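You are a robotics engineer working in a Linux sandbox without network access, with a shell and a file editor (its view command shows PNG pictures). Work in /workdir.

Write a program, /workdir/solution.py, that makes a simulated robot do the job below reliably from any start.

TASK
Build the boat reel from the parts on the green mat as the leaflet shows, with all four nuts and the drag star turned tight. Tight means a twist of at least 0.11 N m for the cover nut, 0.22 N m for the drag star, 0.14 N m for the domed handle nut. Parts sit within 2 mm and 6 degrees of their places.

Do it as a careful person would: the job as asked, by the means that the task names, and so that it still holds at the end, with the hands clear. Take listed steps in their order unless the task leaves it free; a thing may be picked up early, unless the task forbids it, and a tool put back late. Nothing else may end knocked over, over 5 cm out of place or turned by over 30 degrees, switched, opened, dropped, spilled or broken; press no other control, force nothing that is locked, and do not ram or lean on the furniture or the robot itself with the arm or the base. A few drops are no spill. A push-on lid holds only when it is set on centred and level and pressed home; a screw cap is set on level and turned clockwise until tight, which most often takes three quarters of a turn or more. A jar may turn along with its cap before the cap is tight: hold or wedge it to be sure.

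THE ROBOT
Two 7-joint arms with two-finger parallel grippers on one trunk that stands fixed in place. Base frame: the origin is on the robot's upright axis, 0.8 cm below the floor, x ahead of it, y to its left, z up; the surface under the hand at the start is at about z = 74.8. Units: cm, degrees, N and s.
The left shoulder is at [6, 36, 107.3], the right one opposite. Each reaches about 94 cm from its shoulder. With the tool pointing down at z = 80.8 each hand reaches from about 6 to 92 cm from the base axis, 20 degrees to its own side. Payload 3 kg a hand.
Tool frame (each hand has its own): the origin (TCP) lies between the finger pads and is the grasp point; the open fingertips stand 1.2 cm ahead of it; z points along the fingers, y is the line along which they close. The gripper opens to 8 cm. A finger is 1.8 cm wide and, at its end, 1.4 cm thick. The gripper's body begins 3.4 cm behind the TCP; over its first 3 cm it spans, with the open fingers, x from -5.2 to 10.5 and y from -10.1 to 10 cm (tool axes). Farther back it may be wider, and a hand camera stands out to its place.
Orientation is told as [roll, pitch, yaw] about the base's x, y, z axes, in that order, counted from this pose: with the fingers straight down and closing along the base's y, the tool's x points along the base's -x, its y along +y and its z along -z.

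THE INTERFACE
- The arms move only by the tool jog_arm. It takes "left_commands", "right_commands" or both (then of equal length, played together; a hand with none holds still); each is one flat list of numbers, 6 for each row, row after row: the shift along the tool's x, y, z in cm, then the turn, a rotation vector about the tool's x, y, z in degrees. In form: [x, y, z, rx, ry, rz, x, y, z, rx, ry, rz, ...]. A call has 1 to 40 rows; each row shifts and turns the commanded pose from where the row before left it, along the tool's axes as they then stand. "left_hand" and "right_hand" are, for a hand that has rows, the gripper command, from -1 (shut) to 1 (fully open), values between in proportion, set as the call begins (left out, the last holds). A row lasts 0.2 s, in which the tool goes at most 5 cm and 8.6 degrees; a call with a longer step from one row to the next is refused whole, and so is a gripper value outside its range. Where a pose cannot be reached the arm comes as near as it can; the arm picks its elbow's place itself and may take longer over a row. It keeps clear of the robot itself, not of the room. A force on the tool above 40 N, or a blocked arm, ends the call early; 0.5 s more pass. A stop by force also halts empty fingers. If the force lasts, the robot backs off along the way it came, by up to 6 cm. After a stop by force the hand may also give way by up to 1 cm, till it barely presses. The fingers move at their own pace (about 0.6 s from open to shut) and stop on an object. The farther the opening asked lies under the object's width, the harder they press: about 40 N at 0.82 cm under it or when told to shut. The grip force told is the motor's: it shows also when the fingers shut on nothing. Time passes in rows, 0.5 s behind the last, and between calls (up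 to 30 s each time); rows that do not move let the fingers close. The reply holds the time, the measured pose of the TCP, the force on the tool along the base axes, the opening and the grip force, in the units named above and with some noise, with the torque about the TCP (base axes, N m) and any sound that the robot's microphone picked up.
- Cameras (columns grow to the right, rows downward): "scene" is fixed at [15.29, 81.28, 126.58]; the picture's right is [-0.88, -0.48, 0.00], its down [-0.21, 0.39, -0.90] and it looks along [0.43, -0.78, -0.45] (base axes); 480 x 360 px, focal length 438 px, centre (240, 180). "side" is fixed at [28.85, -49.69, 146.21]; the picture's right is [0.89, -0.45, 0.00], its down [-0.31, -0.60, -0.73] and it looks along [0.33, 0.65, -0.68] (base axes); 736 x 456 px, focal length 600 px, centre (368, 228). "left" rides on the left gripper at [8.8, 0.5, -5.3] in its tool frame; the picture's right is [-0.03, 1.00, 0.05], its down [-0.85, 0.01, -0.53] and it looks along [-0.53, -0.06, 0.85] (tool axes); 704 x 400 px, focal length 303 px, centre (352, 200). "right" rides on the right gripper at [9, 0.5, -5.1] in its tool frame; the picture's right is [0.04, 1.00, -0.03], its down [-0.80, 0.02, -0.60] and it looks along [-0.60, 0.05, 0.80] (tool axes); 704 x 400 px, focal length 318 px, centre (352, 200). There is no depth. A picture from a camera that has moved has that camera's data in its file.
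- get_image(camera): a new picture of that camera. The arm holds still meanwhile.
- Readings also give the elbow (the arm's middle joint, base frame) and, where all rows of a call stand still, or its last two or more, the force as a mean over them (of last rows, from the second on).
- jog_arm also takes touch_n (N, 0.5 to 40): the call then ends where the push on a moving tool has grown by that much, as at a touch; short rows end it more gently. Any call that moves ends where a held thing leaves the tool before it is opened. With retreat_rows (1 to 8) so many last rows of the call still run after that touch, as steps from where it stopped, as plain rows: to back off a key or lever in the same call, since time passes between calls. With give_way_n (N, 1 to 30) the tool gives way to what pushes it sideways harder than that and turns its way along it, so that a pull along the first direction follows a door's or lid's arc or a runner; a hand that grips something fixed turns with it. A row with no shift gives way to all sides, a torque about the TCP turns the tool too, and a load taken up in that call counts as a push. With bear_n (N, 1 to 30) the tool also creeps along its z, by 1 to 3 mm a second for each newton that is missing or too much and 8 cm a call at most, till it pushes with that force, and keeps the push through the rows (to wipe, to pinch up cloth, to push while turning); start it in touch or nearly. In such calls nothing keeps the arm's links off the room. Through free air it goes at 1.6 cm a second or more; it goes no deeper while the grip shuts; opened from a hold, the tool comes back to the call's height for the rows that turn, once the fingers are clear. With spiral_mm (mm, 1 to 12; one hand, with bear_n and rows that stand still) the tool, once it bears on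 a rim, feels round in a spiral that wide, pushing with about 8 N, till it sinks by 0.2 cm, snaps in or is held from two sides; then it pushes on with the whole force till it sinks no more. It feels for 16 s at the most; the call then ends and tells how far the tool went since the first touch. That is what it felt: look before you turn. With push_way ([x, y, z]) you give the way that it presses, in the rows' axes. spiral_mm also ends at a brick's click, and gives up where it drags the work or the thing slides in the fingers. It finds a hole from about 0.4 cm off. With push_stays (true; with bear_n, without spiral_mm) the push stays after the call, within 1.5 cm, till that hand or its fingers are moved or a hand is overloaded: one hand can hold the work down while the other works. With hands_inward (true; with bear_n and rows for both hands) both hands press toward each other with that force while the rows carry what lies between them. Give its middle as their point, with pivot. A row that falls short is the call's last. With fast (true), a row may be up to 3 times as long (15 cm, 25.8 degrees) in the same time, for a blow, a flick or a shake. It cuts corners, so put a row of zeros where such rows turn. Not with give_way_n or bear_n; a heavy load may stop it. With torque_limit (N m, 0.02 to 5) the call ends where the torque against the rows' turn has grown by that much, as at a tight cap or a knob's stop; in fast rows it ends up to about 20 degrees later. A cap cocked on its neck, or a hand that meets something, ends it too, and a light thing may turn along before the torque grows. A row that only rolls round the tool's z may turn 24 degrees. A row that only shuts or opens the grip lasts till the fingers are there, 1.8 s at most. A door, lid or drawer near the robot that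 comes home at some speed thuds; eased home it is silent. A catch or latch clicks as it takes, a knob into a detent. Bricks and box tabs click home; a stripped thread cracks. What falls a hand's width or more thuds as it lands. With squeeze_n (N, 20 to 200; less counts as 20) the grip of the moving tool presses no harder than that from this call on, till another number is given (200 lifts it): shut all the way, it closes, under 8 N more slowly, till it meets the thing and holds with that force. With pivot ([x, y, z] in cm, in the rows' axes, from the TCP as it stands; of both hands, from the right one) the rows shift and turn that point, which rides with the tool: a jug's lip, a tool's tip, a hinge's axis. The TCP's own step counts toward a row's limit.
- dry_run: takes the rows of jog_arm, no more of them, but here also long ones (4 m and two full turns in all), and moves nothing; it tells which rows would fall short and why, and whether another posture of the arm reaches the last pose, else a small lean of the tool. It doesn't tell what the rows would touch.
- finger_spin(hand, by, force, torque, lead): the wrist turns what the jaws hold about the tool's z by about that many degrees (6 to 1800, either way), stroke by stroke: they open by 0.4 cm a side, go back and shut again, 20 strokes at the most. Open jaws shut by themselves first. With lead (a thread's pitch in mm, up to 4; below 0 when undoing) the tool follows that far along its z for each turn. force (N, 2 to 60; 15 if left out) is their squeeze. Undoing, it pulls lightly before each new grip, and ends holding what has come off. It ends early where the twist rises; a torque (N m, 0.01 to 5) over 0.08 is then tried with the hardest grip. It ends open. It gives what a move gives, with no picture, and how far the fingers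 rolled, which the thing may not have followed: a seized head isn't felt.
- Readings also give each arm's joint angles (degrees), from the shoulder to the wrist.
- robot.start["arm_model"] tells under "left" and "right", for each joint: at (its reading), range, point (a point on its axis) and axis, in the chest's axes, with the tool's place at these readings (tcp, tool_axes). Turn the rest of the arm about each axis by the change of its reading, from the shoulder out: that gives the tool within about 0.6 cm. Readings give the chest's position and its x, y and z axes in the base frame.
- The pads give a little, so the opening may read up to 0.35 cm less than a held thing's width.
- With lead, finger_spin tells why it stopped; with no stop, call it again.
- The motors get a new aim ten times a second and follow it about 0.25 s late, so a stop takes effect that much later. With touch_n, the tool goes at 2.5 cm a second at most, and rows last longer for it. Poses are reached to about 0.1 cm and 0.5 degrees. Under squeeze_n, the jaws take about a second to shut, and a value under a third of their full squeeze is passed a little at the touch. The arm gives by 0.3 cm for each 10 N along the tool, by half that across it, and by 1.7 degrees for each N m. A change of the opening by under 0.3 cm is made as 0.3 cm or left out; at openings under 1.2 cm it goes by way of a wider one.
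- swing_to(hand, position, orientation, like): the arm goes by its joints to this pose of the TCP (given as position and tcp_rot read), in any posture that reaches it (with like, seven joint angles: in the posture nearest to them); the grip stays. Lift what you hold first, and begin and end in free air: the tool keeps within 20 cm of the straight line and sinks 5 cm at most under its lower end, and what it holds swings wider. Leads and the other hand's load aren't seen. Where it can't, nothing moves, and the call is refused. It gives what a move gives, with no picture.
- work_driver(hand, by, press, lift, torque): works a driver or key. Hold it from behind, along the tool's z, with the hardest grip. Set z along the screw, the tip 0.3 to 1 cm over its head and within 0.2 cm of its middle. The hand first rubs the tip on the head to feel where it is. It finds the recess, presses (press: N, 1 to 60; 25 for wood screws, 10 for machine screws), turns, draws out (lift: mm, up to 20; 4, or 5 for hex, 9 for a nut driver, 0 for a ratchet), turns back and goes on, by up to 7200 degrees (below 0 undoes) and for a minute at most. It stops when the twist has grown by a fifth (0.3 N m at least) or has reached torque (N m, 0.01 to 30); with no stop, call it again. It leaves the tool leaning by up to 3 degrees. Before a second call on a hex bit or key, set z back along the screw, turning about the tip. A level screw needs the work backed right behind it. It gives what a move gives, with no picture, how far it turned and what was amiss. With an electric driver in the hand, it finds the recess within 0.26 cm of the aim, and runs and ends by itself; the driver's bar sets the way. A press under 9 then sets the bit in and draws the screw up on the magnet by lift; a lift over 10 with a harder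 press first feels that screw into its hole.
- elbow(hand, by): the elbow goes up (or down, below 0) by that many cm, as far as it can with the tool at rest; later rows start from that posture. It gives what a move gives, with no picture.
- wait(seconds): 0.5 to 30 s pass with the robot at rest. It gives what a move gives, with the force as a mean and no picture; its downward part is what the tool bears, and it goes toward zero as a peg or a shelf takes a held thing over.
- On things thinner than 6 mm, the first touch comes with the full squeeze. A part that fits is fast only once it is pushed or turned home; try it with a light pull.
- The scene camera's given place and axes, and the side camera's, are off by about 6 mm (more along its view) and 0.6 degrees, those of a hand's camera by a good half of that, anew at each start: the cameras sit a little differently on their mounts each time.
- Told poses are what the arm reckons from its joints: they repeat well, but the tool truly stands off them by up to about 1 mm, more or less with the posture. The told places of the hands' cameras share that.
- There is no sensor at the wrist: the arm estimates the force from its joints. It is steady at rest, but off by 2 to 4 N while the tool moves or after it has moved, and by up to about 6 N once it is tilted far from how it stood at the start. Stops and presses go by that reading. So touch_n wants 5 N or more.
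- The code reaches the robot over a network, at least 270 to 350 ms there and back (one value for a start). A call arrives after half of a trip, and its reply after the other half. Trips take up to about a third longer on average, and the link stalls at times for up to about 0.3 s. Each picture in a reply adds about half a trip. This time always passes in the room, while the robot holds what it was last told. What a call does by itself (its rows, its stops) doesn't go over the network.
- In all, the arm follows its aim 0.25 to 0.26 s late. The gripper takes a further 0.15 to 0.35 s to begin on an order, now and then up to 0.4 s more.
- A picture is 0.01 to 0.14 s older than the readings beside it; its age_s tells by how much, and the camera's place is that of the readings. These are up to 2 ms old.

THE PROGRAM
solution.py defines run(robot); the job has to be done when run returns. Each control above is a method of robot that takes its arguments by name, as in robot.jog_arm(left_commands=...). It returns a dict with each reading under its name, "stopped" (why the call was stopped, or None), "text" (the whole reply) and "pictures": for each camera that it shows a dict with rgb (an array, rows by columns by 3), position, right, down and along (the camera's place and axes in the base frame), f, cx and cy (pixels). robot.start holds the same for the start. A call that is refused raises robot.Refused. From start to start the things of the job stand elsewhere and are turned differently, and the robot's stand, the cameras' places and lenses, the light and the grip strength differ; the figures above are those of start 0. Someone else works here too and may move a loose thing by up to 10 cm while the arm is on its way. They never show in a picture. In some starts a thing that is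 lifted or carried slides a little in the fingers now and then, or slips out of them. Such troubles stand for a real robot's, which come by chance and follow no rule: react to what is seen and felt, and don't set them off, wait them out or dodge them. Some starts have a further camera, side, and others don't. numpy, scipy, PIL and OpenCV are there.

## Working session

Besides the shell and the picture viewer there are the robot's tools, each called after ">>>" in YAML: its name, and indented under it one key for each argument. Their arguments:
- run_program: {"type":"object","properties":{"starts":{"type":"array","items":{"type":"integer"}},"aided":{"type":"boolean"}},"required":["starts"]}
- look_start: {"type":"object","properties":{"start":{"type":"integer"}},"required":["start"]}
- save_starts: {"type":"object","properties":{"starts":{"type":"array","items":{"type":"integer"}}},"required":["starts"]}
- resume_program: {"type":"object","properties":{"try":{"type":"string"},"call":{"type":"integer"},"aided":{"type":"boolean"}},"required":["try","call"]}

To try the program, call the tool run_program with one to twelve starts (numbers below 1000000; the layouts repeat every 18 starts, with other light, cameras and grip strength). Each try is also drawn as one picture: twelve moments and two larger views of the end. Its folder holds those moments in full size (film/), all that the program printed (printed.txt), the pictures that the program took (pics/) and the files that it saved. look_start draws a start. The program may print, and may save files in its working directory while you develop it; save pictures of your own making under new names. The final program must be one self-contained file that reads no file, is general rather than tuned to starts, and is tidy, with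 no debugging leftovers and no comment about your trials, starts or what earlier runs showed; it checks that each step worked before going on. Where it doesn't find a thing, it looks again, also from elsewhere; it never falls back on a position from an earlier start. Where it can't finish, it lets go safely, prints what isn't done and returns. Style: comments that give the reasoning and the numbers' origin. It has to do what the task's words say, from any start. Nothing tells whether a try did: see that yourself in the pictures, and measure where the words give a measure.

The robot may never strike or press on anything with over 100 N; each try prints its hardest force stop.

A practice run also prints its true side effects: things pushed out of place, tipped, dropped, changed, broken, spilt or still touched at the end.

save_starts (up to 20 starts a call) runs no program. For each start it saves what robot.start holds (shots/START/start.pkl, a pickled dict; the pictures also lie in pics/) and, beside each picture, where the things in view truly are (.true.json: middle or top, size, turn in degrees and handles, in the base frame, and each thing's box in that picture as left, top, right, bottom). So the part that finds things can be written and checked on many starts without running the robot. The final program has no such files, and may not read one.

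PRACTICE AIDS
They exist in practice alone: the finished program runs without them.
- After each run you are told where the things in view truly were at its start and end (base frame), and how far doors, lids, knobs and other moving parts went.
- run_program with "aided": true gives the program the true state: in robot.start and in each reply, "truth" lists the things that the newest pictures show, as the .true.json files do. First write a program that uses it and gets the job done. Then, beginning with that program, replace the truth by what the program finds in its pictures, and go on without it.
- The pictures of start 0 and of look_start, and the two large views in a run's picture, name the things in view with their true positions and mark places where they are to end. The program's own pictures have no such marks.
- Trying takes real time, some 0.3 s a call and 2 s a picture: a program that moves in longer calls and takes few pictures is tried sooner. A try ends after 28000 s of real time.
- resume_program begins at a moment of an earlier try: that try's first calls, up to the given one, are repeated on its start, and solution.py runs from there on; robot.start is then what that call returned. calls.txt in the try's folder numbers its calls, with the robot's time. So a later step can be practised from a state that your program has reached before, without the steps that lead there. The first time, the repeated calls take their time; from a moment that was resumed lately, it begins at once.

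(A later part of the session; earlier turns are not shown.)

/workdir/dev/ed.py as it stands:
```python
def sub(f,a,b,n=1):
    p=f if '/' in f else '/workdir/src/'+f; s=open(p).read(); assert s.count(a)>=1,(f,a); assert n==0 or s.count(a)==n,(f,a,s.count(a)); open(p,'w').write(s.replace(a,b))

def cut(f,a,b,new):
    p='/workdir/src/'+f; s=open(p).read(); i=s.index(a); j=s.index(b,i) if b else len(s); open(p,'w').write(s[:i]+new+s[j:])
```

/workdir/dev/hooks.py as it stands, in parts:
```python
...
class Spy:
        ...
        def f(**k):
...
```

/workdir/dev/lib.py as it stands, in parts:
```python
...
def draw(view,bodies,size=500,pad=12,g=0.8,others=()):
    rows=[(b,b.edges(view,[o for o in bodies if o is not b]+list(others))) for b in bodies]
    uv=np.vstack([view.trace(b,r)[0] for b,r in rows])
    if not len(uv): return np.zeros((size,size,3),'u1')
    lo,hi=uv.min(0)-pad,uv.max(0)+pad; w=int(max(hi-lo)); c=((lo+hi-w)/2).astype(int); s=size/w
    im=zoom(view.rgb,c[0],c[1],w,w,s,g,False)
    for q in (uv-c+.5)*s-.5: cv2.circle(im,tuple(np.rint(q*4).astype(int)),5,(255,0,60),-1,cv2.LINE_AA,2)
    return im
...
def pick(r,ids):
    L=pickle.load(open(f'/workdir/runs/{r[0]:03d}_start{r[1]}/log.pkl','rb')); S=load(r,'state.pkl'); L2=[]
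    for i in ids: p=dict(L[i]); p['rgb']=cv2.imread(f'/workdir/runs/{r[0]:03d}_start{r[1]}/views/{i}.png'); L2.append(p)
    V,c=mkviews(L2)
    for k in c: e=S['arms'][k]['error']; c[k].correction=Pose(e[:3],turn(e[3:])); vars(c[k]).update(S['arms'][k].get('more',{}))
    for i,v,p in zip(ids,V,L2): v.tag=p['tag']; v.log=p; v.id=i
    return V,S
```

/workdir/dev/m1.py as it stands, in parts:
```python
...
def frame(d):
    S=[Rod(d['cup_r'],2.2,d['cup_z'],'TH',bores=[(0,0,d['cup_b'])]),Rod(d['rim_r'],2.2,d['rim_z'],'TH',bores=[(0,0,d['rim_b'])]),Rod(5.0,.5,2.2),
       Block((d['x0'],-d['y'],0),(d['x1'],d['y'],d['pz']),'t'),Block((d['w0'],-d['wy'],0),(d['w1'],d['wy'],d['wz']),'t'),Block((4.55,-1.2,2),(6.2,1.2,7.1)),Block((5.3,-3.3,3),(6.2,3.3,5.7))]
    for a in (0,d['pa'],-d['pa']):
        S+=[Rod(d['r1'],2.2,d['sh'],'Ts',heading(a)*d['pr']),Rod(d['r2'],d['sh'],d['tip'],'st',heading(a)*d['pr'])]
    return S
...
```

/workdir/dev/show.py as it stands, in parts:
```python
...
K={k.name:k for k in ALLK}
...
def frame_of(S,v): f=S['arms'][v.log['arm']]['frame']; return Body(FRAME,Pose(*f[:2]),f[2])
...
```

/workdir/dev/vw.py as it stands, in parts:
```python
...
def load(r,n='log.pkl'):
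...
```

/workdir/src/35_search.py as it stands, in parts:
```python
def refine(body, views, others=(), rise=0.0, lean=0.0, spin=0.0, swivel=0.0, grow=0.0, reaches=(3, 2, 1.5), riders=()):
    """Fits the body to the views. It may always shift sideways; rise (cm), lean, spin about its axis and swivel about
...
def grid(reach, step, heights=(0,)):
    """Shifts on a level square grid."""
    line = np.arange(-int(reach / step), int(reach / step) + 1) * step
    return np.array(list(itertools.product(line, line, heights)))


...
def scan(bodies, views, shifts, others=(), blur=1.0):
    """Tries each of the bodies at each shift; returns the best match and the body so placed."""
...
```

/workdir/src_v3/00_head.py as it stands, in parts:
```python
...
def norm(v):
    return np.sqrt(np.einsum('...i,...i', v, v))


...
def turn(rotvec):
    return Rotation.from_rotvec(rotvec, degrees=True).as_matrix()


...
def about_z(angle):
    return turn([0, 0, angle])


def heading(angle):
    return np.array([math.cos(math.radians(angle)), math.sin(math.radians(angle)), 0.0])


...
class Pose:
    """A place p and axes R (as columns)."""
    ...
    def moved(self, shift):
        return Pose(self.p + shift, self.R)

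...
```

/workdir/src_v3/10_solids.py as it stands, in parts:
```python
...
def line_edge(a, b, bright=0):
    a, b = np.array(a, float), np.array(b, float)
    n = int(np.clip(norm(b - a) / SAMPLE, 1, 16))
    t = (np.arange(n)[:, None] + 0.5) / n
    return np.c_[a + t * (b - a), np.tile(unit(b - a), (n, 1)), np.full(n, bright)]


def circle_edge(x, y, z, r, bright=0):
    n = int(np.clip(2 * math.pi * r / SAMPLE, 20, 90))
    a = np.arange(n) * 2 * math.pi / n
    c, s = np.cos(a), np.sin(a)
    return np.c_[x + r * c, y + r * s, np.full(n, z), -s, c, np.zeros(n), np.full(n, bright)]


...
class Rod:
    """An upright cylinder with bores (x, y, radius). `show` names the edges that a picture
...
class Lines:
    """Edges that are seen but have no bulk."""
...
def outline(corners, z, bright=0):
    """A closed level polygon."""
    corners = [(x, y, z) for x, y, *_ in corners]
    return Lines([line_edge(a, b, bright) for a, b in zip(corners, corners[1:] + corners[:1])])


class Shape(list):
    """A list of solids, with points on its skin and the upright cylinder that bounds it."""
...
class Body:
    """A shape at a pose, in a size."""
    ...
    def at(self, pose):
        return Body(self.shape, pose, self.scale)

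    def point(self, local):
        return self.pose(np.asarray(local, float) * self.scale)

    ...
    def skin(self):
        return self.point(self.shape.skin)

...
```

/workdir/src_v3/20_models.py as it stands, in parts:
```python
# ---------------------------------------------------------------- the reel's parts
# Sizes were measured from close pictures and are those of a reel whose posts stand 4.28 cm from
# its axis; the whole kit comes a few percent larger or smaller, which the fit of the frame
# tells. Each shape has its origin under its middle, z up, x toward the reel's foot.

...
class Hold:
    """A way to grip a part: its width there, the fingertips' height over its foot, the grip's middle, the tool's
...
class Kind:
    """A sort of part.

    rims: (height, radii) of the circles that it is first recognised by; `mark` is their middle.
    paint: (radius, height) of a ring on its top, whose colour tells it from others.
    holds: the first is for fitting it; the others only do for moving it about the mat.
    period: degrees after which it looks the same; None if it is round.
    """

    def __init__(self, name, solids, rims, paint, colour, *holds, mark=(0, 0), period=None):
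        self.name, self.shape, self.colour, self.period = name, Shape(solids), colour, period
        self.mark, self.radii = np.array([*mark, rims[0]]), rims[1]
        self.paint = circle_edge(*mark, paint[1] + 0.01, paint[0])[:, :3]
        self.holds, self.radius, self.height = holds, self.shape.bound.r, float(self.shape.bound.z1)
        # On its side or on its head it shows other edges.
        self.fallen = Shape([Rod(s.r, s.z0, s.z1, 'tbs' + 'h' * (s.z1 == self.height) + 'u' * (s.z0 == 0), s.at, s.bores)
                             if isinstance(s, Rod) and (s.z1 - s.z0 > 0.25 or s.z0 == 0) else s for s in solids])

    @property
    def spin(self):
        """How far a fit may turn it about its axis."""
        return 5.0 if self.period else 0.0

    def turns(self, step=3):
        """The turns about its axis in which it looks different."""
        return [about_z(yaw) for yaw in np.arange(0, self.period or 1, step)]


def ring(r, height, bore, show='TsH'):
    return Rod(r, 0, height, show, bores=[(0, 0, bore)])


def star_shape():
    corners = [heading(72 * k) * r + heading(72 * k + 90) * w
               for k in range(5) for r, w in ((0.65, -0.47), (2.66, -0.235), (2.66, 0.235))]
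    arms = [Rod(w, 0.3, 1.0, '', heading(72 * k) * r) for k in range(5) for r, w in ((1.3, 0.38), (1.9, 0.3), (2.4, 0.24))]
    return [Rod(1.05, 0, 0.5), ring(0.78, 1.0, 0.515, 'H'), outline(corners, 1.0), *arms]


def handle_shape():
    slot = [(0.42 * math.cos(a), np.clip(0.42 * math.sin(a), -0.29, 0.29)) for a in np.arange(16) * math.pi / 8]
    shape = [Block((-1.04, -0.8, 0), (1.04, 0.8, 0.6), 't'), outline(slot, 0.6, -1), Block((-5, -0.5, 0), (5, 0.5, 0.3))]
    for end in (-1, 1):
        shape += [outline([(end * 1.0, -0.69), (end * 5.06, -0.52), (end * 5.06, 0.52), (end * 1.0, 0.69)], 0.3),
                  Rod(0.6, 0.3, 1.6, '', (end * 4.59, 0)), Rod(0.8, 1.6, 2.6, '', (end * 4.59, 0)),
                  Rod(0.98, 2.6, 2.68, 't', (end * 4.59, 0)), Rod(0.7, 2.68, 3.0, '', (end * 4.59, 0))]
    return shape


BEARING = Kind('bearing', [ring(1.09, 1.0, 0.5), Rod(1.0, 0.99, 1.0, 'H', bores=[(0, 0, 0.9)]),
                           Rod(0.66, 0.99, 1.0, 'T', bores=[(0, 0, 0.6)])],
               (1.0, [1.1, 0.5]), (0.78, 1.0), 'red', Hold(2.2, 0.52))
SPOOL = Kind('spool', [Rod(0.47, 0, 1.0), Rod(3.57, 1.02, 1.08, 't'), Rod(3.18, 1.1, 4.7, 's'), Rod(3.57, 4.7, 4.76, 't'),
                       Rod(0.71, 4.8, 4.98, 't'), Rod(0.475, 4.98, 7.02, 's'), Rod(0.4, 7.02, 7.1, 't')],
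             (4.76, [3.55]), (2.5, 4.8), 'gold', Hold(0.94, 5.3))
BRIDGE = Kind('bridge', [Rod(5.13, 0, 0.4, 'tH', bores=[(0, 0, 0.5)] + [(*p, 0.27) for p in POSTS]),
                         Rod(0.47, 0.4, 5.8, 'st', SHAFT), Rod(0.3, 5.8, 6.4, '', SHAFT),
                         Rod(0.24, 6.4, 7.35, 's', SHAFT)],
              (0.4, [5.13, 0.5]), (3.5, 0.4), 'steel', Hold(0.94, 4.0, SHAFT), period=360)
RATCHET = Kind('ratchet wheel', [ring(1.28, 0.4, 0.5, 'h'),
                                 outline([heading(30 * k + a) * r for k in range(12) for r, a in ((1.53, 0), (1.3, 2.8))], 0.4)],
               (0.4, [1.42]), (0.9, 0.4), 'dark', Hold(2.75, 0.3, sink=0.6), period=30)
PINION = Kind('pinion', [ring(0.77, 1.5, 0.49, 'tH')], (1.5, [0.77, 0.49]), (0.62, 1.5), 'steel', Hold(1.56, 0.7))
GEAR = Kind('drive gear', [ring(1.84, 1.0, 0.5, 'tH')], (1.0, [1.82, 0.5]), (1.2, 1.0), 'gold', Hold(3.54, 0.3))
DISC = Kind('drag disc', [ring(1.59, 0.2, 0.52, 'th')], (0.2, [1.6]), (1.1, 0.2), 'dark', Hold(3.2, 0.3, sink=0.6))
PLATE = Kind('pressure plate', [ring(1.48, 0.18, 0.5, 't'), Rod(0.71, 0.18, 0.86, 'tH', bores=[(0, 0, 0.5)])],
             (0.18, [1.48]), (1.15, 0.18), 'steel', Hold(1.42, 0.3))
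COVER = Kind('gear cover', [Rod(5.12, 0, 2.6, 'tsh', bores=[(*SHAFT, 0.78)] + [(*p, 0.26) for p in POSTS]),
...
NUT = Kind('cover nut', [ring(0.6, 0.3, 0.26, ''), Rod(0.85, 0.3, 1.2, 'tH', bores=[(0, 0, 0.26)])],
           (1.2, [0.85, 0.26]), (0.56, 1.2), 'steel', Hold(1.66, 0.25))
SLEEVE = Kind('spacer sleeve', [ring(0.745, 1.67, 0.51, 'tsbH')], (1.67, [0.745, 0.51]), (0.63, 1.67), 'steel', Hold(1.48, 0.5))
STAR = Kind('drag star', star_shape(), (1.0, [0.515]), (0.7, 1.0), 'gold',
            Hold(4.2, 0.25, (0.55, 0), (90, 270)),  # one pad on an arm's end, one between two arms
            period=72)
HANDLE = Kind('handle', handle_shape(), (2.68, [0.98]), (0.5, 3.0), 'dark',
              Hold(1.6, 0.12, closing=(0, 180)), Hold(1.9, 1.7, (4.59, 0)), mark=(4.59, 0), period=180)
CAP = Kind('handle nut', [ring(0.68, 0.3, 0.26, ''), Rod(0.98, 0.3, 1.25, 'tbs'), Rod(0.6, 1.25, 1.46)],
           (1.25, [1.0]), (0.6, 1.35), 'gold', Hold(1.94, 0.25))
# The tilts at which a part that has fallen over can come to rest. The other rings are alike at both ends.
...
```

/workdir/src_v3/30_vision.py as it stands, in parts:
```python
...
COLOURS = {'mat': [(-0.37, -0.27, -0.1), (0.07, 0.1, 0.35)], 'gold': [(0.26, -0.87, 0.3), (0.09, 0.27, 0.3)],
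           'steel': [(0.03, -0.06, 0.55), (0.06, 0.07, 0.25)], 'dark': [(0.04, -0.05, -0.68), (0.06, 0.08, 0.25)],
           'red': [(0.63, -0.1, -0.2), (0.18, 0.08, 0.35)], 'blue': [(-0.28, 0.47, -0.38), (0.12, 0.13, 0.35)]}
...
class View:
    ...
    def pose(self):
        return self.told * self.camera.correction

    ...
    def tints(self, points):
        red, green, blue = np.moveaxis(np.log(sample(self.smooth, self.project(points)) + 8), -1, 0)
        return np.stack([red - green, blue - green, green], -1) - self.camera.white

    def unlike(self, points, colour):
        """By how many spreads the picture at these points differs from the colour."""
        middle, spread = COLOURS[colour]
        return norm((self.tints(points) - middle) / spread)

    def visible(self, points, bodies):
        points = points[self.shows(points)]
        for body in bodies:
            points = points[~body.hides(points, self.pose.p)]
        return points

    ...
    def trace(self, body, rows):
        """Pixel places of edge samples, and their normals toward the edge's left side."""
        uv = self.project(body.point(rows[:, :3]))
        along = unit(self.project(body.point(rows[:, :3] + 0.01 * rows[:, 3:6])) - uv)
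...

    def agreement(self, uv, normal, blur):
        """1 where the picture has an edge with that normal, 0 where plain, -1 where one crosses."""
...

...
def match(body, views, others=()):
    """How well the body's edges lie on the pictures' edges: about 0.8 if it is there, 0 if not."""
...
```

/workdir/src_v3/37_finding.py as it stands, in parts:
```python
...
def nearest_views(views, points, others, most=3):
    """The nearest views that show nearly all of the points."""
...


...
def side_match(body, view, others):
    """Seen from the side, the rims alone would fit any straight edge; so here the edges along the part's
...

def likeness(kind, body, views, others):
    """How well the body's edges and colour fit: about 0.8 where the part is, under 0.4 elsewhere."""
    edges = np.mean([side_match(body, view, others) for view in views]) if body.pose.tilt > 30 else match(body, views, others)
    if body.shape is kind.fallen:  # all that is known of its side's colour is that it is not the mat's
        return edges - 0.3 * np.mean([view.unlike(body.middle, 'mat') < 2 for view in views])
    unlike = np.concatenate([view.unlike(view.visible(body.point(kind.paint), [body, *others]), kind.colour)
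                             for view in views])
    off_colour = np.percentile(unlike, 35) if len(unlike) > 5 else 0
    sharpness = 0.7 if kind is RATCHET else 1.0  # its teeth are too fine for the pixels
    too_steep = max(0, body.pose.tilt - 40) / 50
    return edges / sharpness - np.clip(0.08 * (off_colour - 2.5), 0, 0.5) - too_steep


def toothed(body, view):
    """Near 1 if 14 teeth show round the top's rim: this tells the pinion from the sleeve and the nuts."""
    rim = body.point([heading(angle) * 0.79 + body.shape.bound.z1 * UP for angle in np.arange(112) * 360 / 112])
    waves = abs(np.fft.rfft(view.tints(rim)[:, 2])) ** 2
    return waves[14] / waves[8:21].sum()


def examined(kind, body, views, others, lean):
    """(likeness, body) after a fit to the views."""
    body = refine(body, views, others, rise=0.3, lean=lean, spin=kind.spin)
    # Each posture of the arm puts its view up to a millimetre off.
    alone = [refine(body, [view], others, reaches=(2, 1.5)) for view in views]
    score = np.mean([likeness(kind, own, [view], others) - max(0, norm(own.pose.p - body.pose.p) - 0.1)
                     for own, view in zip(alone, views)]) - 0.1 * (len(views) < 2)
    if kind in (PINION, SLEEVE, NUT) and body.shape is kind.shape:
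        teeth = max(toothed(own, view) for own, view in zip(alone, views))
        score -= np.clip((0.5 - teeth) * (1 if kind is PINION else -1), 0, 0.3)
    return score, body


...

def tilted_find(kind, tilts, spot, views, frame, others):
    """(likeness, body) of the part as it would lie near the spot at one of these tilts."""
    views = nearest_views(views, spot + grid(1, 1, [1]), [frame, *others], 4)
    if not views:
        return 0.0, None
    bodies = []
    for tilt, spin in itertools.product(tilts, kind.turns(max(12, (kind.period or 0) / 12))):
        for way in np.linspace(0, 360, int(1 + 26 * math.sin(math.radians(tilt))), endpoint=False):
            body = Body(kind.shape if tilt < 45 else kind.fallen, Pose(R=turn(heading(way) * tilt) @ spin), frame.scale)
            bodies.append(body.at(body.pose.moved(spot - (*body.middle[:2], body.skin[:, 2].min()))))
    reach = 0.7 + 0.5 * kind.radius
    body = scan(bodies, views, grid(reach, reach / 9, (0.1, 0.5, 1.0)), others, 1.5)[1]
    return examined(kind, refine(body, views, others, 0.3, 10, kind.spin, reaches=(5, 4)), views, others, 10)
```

View /workdir/v/a.png

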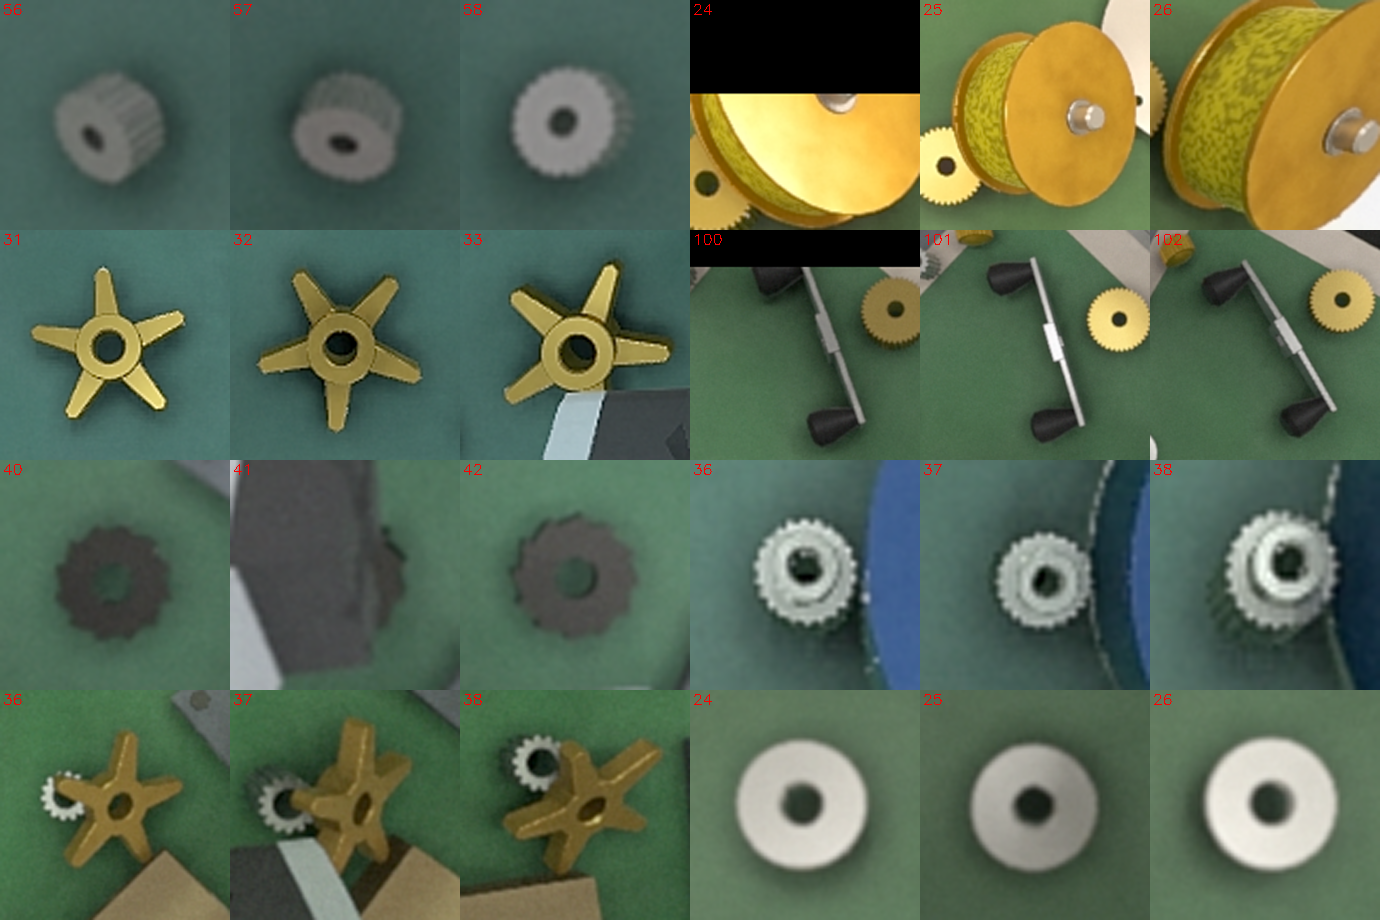

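```bash
cd /workdir/dev; cat > y.py <<'EOF'
from ed import *
cut('20_models.py','    period: degrees after','    @property\n    def spin','''    period: degrees after which it looks the same; None if it is round.
    falls: the tilts at which it can come to rest once it has fallen over. A ring that is alike at both
        ends has no head to stand on.
    underside: the edges that show only then, if they are not just the rims of its cylinders.
    """

    def __init__(self, name, solids, rims, paint, colour, *holds, mark=(0, 0), period=None, falls=(), underside=()):
        self.name, self.shape, self.colour, self.period, self.falls = name, Shape(solids), colour, period, falls
        self.mark, self.radii = np.array([*mark, rims[0]]), rims[1]
        self.paint = circle_edge(*mark, paint[1] + 0.01, paint[0])[:, :3]
        self.holds, self.radius, self.height = holds, self.shape.bound.r, float(self.shape.bound.z1)
        self.fallen = Shape([*solids, *underside] if underside else [
            Rod(s.r, s.z0, s.z1, 'tbs' + 'h' * (s.z1 == self.height) + 'u' * (s.z0 == 0), s.at, s.bores)
            if s.z1 - s.z0 > 0.25 or s.z0 == 0 else s for s in solids])

''')
cut('20_models.py','def star_shape','def handle_shape','''def ratchet_teeth(z):
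    return outline([heading(30 * k + a) * r for k in range(12) for r, a in ((1.53, 0), (1.3, 2.8))], z)


def star_arms(z):
    return outline([heading(72 * k) * r + heading(72 * k + 90) * w
                    for k in range(5) for r, w in ((0.65, -0.47), (2.66, -0.235), (2.66, 0.235))], z)


def star_shape():
    arms = [Rod(w, 0.3, 1.0, '', heading(72 * k) * r) for k in range(5) for r, w in ((1.3, 0.38), (1.9, 0.3), (2.4, 0.24))]
    return [Rod(1.05, 0, 0.5), ring(0.78, 1.0, 0.515, 'H'), star_arms(1.0), *arms]


''')
sub('20_models.py','''    return shape


BEARING''','''    return shape


def handle_profile():
    """The bar's underside, and the outline of the two cone-shaped knobs."""
    knobs = [[(end * 4.59 + x, 0, z) for x, z in ((-0.6, 1.2), (-0.99, 2.62), (-0.7, 3), (0.7, 3), (0.99, 2.62), (0.6, 1.2))]
             for end in (-1, 1)]
    bar = [(-5.06, -0.52), (-1, -0.69), (1, -0.69), (5.06, -0.52)]
    return [outline(bar + [(-x, -y) for x, y in bar], 0), Lines([line_edge(a, b) for k in knobs for a, b in zip(k, k[1:])])]


BEARING''')
sub('20_models.py',"Hold(2.2, 0.52))","Hold(2.2, 0.52), falls=[90])")
sub('20_models.py',"Hold(0.94, 5.3))","Hold(0.94, 5.3), falls=[90, 142],\n             underside=[Rod(0.47, 0, 1.0, 'bs'), Rod(3.57, 1.02, 1.08, 'b'), Rod(3.57, 4.7, 4.76, 'b')])")
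cut('20_models.py',"RATCHET = Kind","GEAR = Kind","""RATCHET = Kind('ratchet wheel', [ring(1.28, 0.4, 0.5, 'h'), ratchet_teeth(0.4)], (0.4, [1.42]), (0.9, 0.4), 'dark',
               Hold(2.75, 0.3, sink=0.6), period=30, falls=[180], underside=[ring(1.28, 0.4, 0.5, 'u'), ratchet_teeth(0)])
PINION = Kind('pinion', [ring(0.77, 1.5, 0.49, 'tH')], (1.5, [0.77, 0.49]), (0.62, 1.5), 'steel', Hold(1.56, 0.7), falls=[90])
""")
sub('20_models.py',"Hold(1.42, 0.3))","Hold(1.42, 0.3), Hold(2.96, 0.3, sink=0.6), falls=[180])")
sub('20_models.py',"Hold(1.66, 0.25))","Hold(1.66, 0.25), falls=[42, 90, 180])")
sub('20_models.py',"'steel', Hold(1.48, 0.5))","'steel',\n              Hold(1.48, 0.5), falls=[90])")
sub('20_models.py',"period=72)","period=72, falls=[180], underside=[ring(1.05, 0.5, 0.515, 'bu'), star_arms(0.3)])")
sub('20_models.py',"mark=(4.59, 0), period=180)","mark=(4.59, 0), period=180,\n              falls=[85], underside=handle_profile())")
cut('20_models.py',"Hold(1.94, 0.25))","\n\n\n# -------","Hold(1.94, 0.25), falls=[90, 180])")
cut('37_finding.py','def likeness','def toothed','''def likeness(kind, body, views, others):
    """How well the body's edges and colour fit: about 0.8 where the part is, under 0.4 elsewhere."""
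    sideways = 30 < body.pose.tilt < 150
    edges = np.mean([side_match(body, view, others) for view in views]) if sideways else match(body, views, others)
    if body.shape is kind.fallen:  # its sides are darker than its top, and mirror the mat; the bearing's are steel
        colour = 'gold' if kind.colour == 'gold' else 'steel'
        unlike = np.concatenate([view.unlike(view.visible(body.skin, others), colour, [2, 2, 9]) for view in views])
    else:
        unlike = np.concatenate([view.unlike(view.visible(body.point(kind.paint), [body, *others]), kind.colour)
                                 for view in views])
    off_colour = np.percentile(unlike, 35) if len(unlike) > 5 else 0
    sharpness = 0.7 if kind is RATCHET else 1.0  # its teeth are too fine for the pixels
    return edges / sharpness - np.clip(0.08 * (off_colour - 2.5), 0, 0.5)


def evidence(kind, body, views, others):
    """How much of the pictures' edges the part explains in this pose, less what it wrongly foretells. Unlike
    the likeness, this tells whether a nut stands on its foot or on its head."""
    whole, total = Body(kind.fallen, body.pose, body.scale), 0.0
    for view in views:
        own = refine(whole, [view], others, reaches=(1.5,))
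        total += (view.agreement(*view.trace(own, own.edges(view, others)), 0.6) - 0.25).sum()
    return total


''')
sub('30_vision.py','''    def unlike(self, points, colour):
        """By how many spreads the picture at these points differs from the colour."""
        middle, spread = COLOURS[colour]
        return norm((self.tints(points) - middle) / spread)''','''    def unlike(self, points, colour, leeway=1):
        """By how many spreads the picture at these points differs from the colour."""
        middle, spread = COLOURS[colour]
        return norm((self.tints(points) - middle) / spread / leeway)''')
sub('37_finding.py','''def examined(kind, body, views, others, lean):
    """(likeness, body) after a fit to the views."""
    body = refine(body, views, others, rise=0.3, lean=lean, spin=kind.spin)
''','''def fitted(kind, body, views, others, rise, lean, **options):
    """Fits a loose part to the views. On its side it has one tilt to rest at, and can only swivel."""
    if body.shape is kind.fallen and body.pose.tilt < 150:
        return refine(body, views, others, rise, swivel=10, **options)
    return refine(body, views, others, rise, lean, kind.spin, **options)


def examined(kind, body, views, others, lean):
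    """(likeness, body) after a fit to the views."""
    body = fitted(kind, body, views, others, 0.3, lean)
''')
cut('37_finding.py','def tilted_find',None,'''def tilted_finds(kind, spot, views, frame, others):
    """(likeness, body) of the part near the spot: standing or leaning, and in each of its fallen poses."""
    views, finds = nearest_views(views, spot + grid(1, 1, [1]), [frame, *others], 4), []
    wide = kind.radius > 1.2  # a small part does not stay leaning on another
    poses = [(kind.shape, (0, 20, 40) if wide else [0])] + [(kind.fallen, [tilt]) for tilt in kind.falls]
    for shape, tilts in poses if views else ():
        bodies = []
        for tilt in tilts:
            ways = np.linspace(0, 360, int(1 + (24 + 4 * kind.radius) * math.sin(math.radians(tilt))), endpoint=False)
            for way, spin in itertools.product(ways, kind.turns(min(30, (kind.period or 6) / 6, 70 / kind.radius))):
                body = Body(shape, Pose(R=about_z(way) @ turn([tilt, 0, 0]) @ spin), frame.scale)
                if not 80 < tilt < 100 or abs(body.pose.R[2, 0]) < 0.01:  # on its side, the handle lies along the table
                    bodies.append(body.at(body.pose.moved(spot - (*body.middle[:2], body.skin[:, 2].min()))))
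        reach, lean = 0.7 + 0.5 * kind.radius, 10 if wide else 0
        body = scan(bodies, views, grid(reach, reach / 9, (0, 0.5, 1.1)), others, 1.5)[1]
        finds.append(examined(kind, fitted(kind, body, views, others, 0.3, lean, reaches=(5, 4)), views, others, lean))
    return finds


''')
EOF
python3 y.py; cat > t_fal.py <<'EOF'
from show import *
import time
C=pickle.load(open('/tmp/fal.pkl','rb'))
def go(c):
    r,ids,n,c,t=c; k=K[n]; V,S=pick(r,ids); f=frame_of(S,V[0]); t0=time.time()
    F=tilted_finds(k,np.array([c[0]+.3,c[1]-.3,f.pose.p[2]]),V,f,[f]); E=[evidence(k,b,V,[f]) for s,b in F]; b=F[int(np.argmax(E))][1]
    d=abs(b.pose.tilt-t); ok=(d<12 or (180 not in k.falls and d>168)) and norm((b.middle-c)[:2])<.5
    print('ok ' if ok else 'BAD',r[1],ids[0],n,int(t),*['t%d %.2f e%d z%.1f;'%(b.pose.tilt,s,e,b.skin[:,2].min()-f.pose.p[2]) for (s,b),e in zip(F,E)],'%ds'%(time.time()-t0),flush=True)
    return [draw(v,[b],230) for v in V] if t>10 else []
from multiprocessing import Pool
cv2.setNumThreads(1)
with Pool(2) as p: R=p.map(go,[c for c in C if K[c[2]].falls and eval(sys.argv[1])],1)
sv('a',sum(R,[]),6)
EOF
python3 t_fal.py "not(c[2] in('spacer sleeve','pinion') and c[4] in (0,180))"
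```

```text
BAD 63 138 drag star 0 t0 0.72 e321 z-0.0; t179 0.70 e325 z0.2; 7s
ok  66 82 cover nut 0 t0 0.74 e107 z-0.1; t42 0.62 e85 z-0.2; t89 0.27 e12 z0.5; t180 0.43 e71 z0.2; 1s
ok  10 36 handle nut 180 t0 0.86 e132 z-0.0; t89 0.44 e39 z-0.2; t180 0.72 e188 z-0.0; 0s
ok  10 42 handle nut 180 t0 0.83 e126 z-0.0; t89 0.36 e30 z-0.4; t180 0.71 e185 z0.0; 0s
BAD 10 49 handle nut 0 t0 0.83 e99 z-0.0; t89 0.47 e25 z-0.5; t180 0.69 e134 z-0.1; 0s
ok  10 56 cover nut 40 t0 0.60 e76 z-0.1; t42 0.86 e161 z-0.1; t89 0.34 e13 z-0.3; t180 0.43 e74 z0.1; 1s
ok  10 64 cover nut 90 t0 0.42 e50 z-0.1; t42 0.47 e51 z-0.2; t89 0.43 e75 z0.0; t180 0.41 e66 z0.4; 1s
ok  10 112 spacer sleeve 90 t0 0.29 e23 z-0.3; t89 0.73 e131 z-0.0; 0s
ok  14 24 pressure plate 0 t0 0.80 e279 z-0.0; t179 0.83 e212 z-0.7; 0s
ok  14 31 ratchet wheel 0 t2 0.74 e100 z-0.1; t174 0.54 e59 z-0.2; 3s
ok  14 50 handle nut 90 t0 0.52 e63 z0.4; t89 0.53 e84 z0.1; t180 0.37 e57 z0.4; 1s
ok  14 87 ratchet wheel 0 t0 0.72 e103 z-0.1; t178 0.50 e45 z-0.1; 3s
ok  63 22 handle 0 t0 0.81 e369 z-0.0; t85 0.11 e62 z-0.0; 26s
ok  16 24 spool 142 t37 0.77 e403 z-0.0; t89 0.19 e-18 z0.5; t141 0.85 e407 z-0.0; 3s
ok  16 48 pinion 90 t0 -0.06 e18 z0.2; t89 0.59 e73 z0.4; 0s
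ok  16 36 ratchet wheel 0 t4 0.70 e89 z0.0; t176 0.52 e51 z0.1; 3s
ok  18 24 pressure plate 0 t0 0.80 e265 z0.0; t178 0.81 e208 z-0.6; 0s
BAD 18 45 handle nut 0 t0 0.85 e130 z-0.0; t89 0.41 e38 z-0.0; t180 0.57 e131 z0.1; 0s
ok  18 52 bearing 90 t0 0.27 e54 z0.4; t89 0.65 e121 z0.1; 1s
ok  18 31 drag star 180 t1 0.70 e276 z-0.3; t177 0.79 e347 z-0.1; 5s
ok  2 36 bearing 0 t0 0.92 e308 z-0.2; t89 0.36 e47 z1.0; 1s
ok  2 24 ratchet wheel 0 t3 0.72 e101 z-0.1; t176 0.50 e45 z-0.2; 3s
ok  2 43 spacer sleeve 90 t0 0.32 e17 z0.1; t89 0.69 e127 z-0.1; 0s
BAD 2 58 cover nut 46 t0 -0.29 e-54 z-0.2; t41 -0.03 e-47 z1.2; t89 0.05 e-16 z0.0; t180 -0.07 e-81 z-0.2; 1s
ok  23 24 pressure plate 0 t0 0.76 e255 z0.1; t177 0.81 e204 z-0.6; 0s
ok  23 92 handle nut 90 t0 0.53 e63 z0.0; t89 0.53 e76 z0.0; t180 0.42 e73 z0.1; 1s
ok  23 92 handle 0 t0 0.81 e224 z-0.0; t85 0.21 e16 z0.4; 17s
ok  25 40 ratchet wheel 180 t4 0.55 e34 z-0.2; t174 0.65 e63 z-0.2; 2s
ok  25 63 ratchet wheel 180 t1 0.57 e30 z-0.1; t178 0.65 e58 z-0.2; 2s
ok  3 36 handle nut 0 t0 0.85 e131 z0.1; t89 0.40 e34 z0.1; t180 0.55 e127 z0.4; 0s
ok  23 100 handle 85 t44 0.19 e22 z-0.2; t85 0.64 e301 z-0.0; 24s
ok  4 24 spool 17 t16 0.79 e458 z-0.2; t89 0.14 e-92 z0.5; t141 0.42 e102 z-0.1; 3s
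ok  4 36 cover nut 180 t0 0.81 e132 z-0.3; t42 0.61 e85 z-0.1; t89 0.39 e15 z-0.2; t180 0.66 e155 z-0.1; 1s
ok  4 43 cover nut 0 t0 0.88 e148 z-0.3; t42 0.66 e99 z-0.1; t89 0.40 e26 z-0.3; t180 0.53 e110 z0.1; 1s
ok  4 50 bearing 0 t0 0.92 e323 z-0.2; t89 0.35 e21 z0.0; 1s
ok  47 24 spool 0 t0 0.83 e453 z-0.0; t89 0.11 e-106 z0.6; t141 0.40 e66 z-0.0; 3s
ok  47 36 drag star 34 t33 0.59 e183 z0.0; t172 0.23 e1 z0.8; 6s
ok  47 66 cover nut 90 t0 0.34 e35 z-0.1; t42 0.43 e38 z-0.3; t89 0.40 e77 z0.0; t180 0.33 e34 z0.3; 1s
BAD 47 47 drag star 0 t1 0.75 e274 z-0.1; t179 0.73 e277 z0.2; 5s
ok  55 24 pressure plate 180 t2 0.71 e246 z0.5; t178 0.92 e247 z-0.1; 0s
BAD 55 36 pressure plate 180 t0 0.71 e252 z0.6; t179 0.92 e247 z-0.0; 0s
ok  71 36 pinion 90 t0 -0.01 e37 z0.2; t89 0.62 e114 z0.2; 0s
ok  71 24 ratchet wheel 0 t1 0.72 e91 z-0.0; t176 0.53 e54 z-0.1; 3s
ok  71 36 ratchet wheel 0 t1 0.71 e95 z0.1; t176 0.51 e46 z0.0; 3s
BAD 71 94 handle nut 0 t0 0.85 e131 z-0.0; t89 0.45 e30 z-0.2; t180 0.59 e139 z-0.0; 1s
BAD 71 106 handle nut 0 t0 0.87 e101 z0.2; t89 0.40 e31 z0.1; t180 0.69 e132 z0.6; 0s
```

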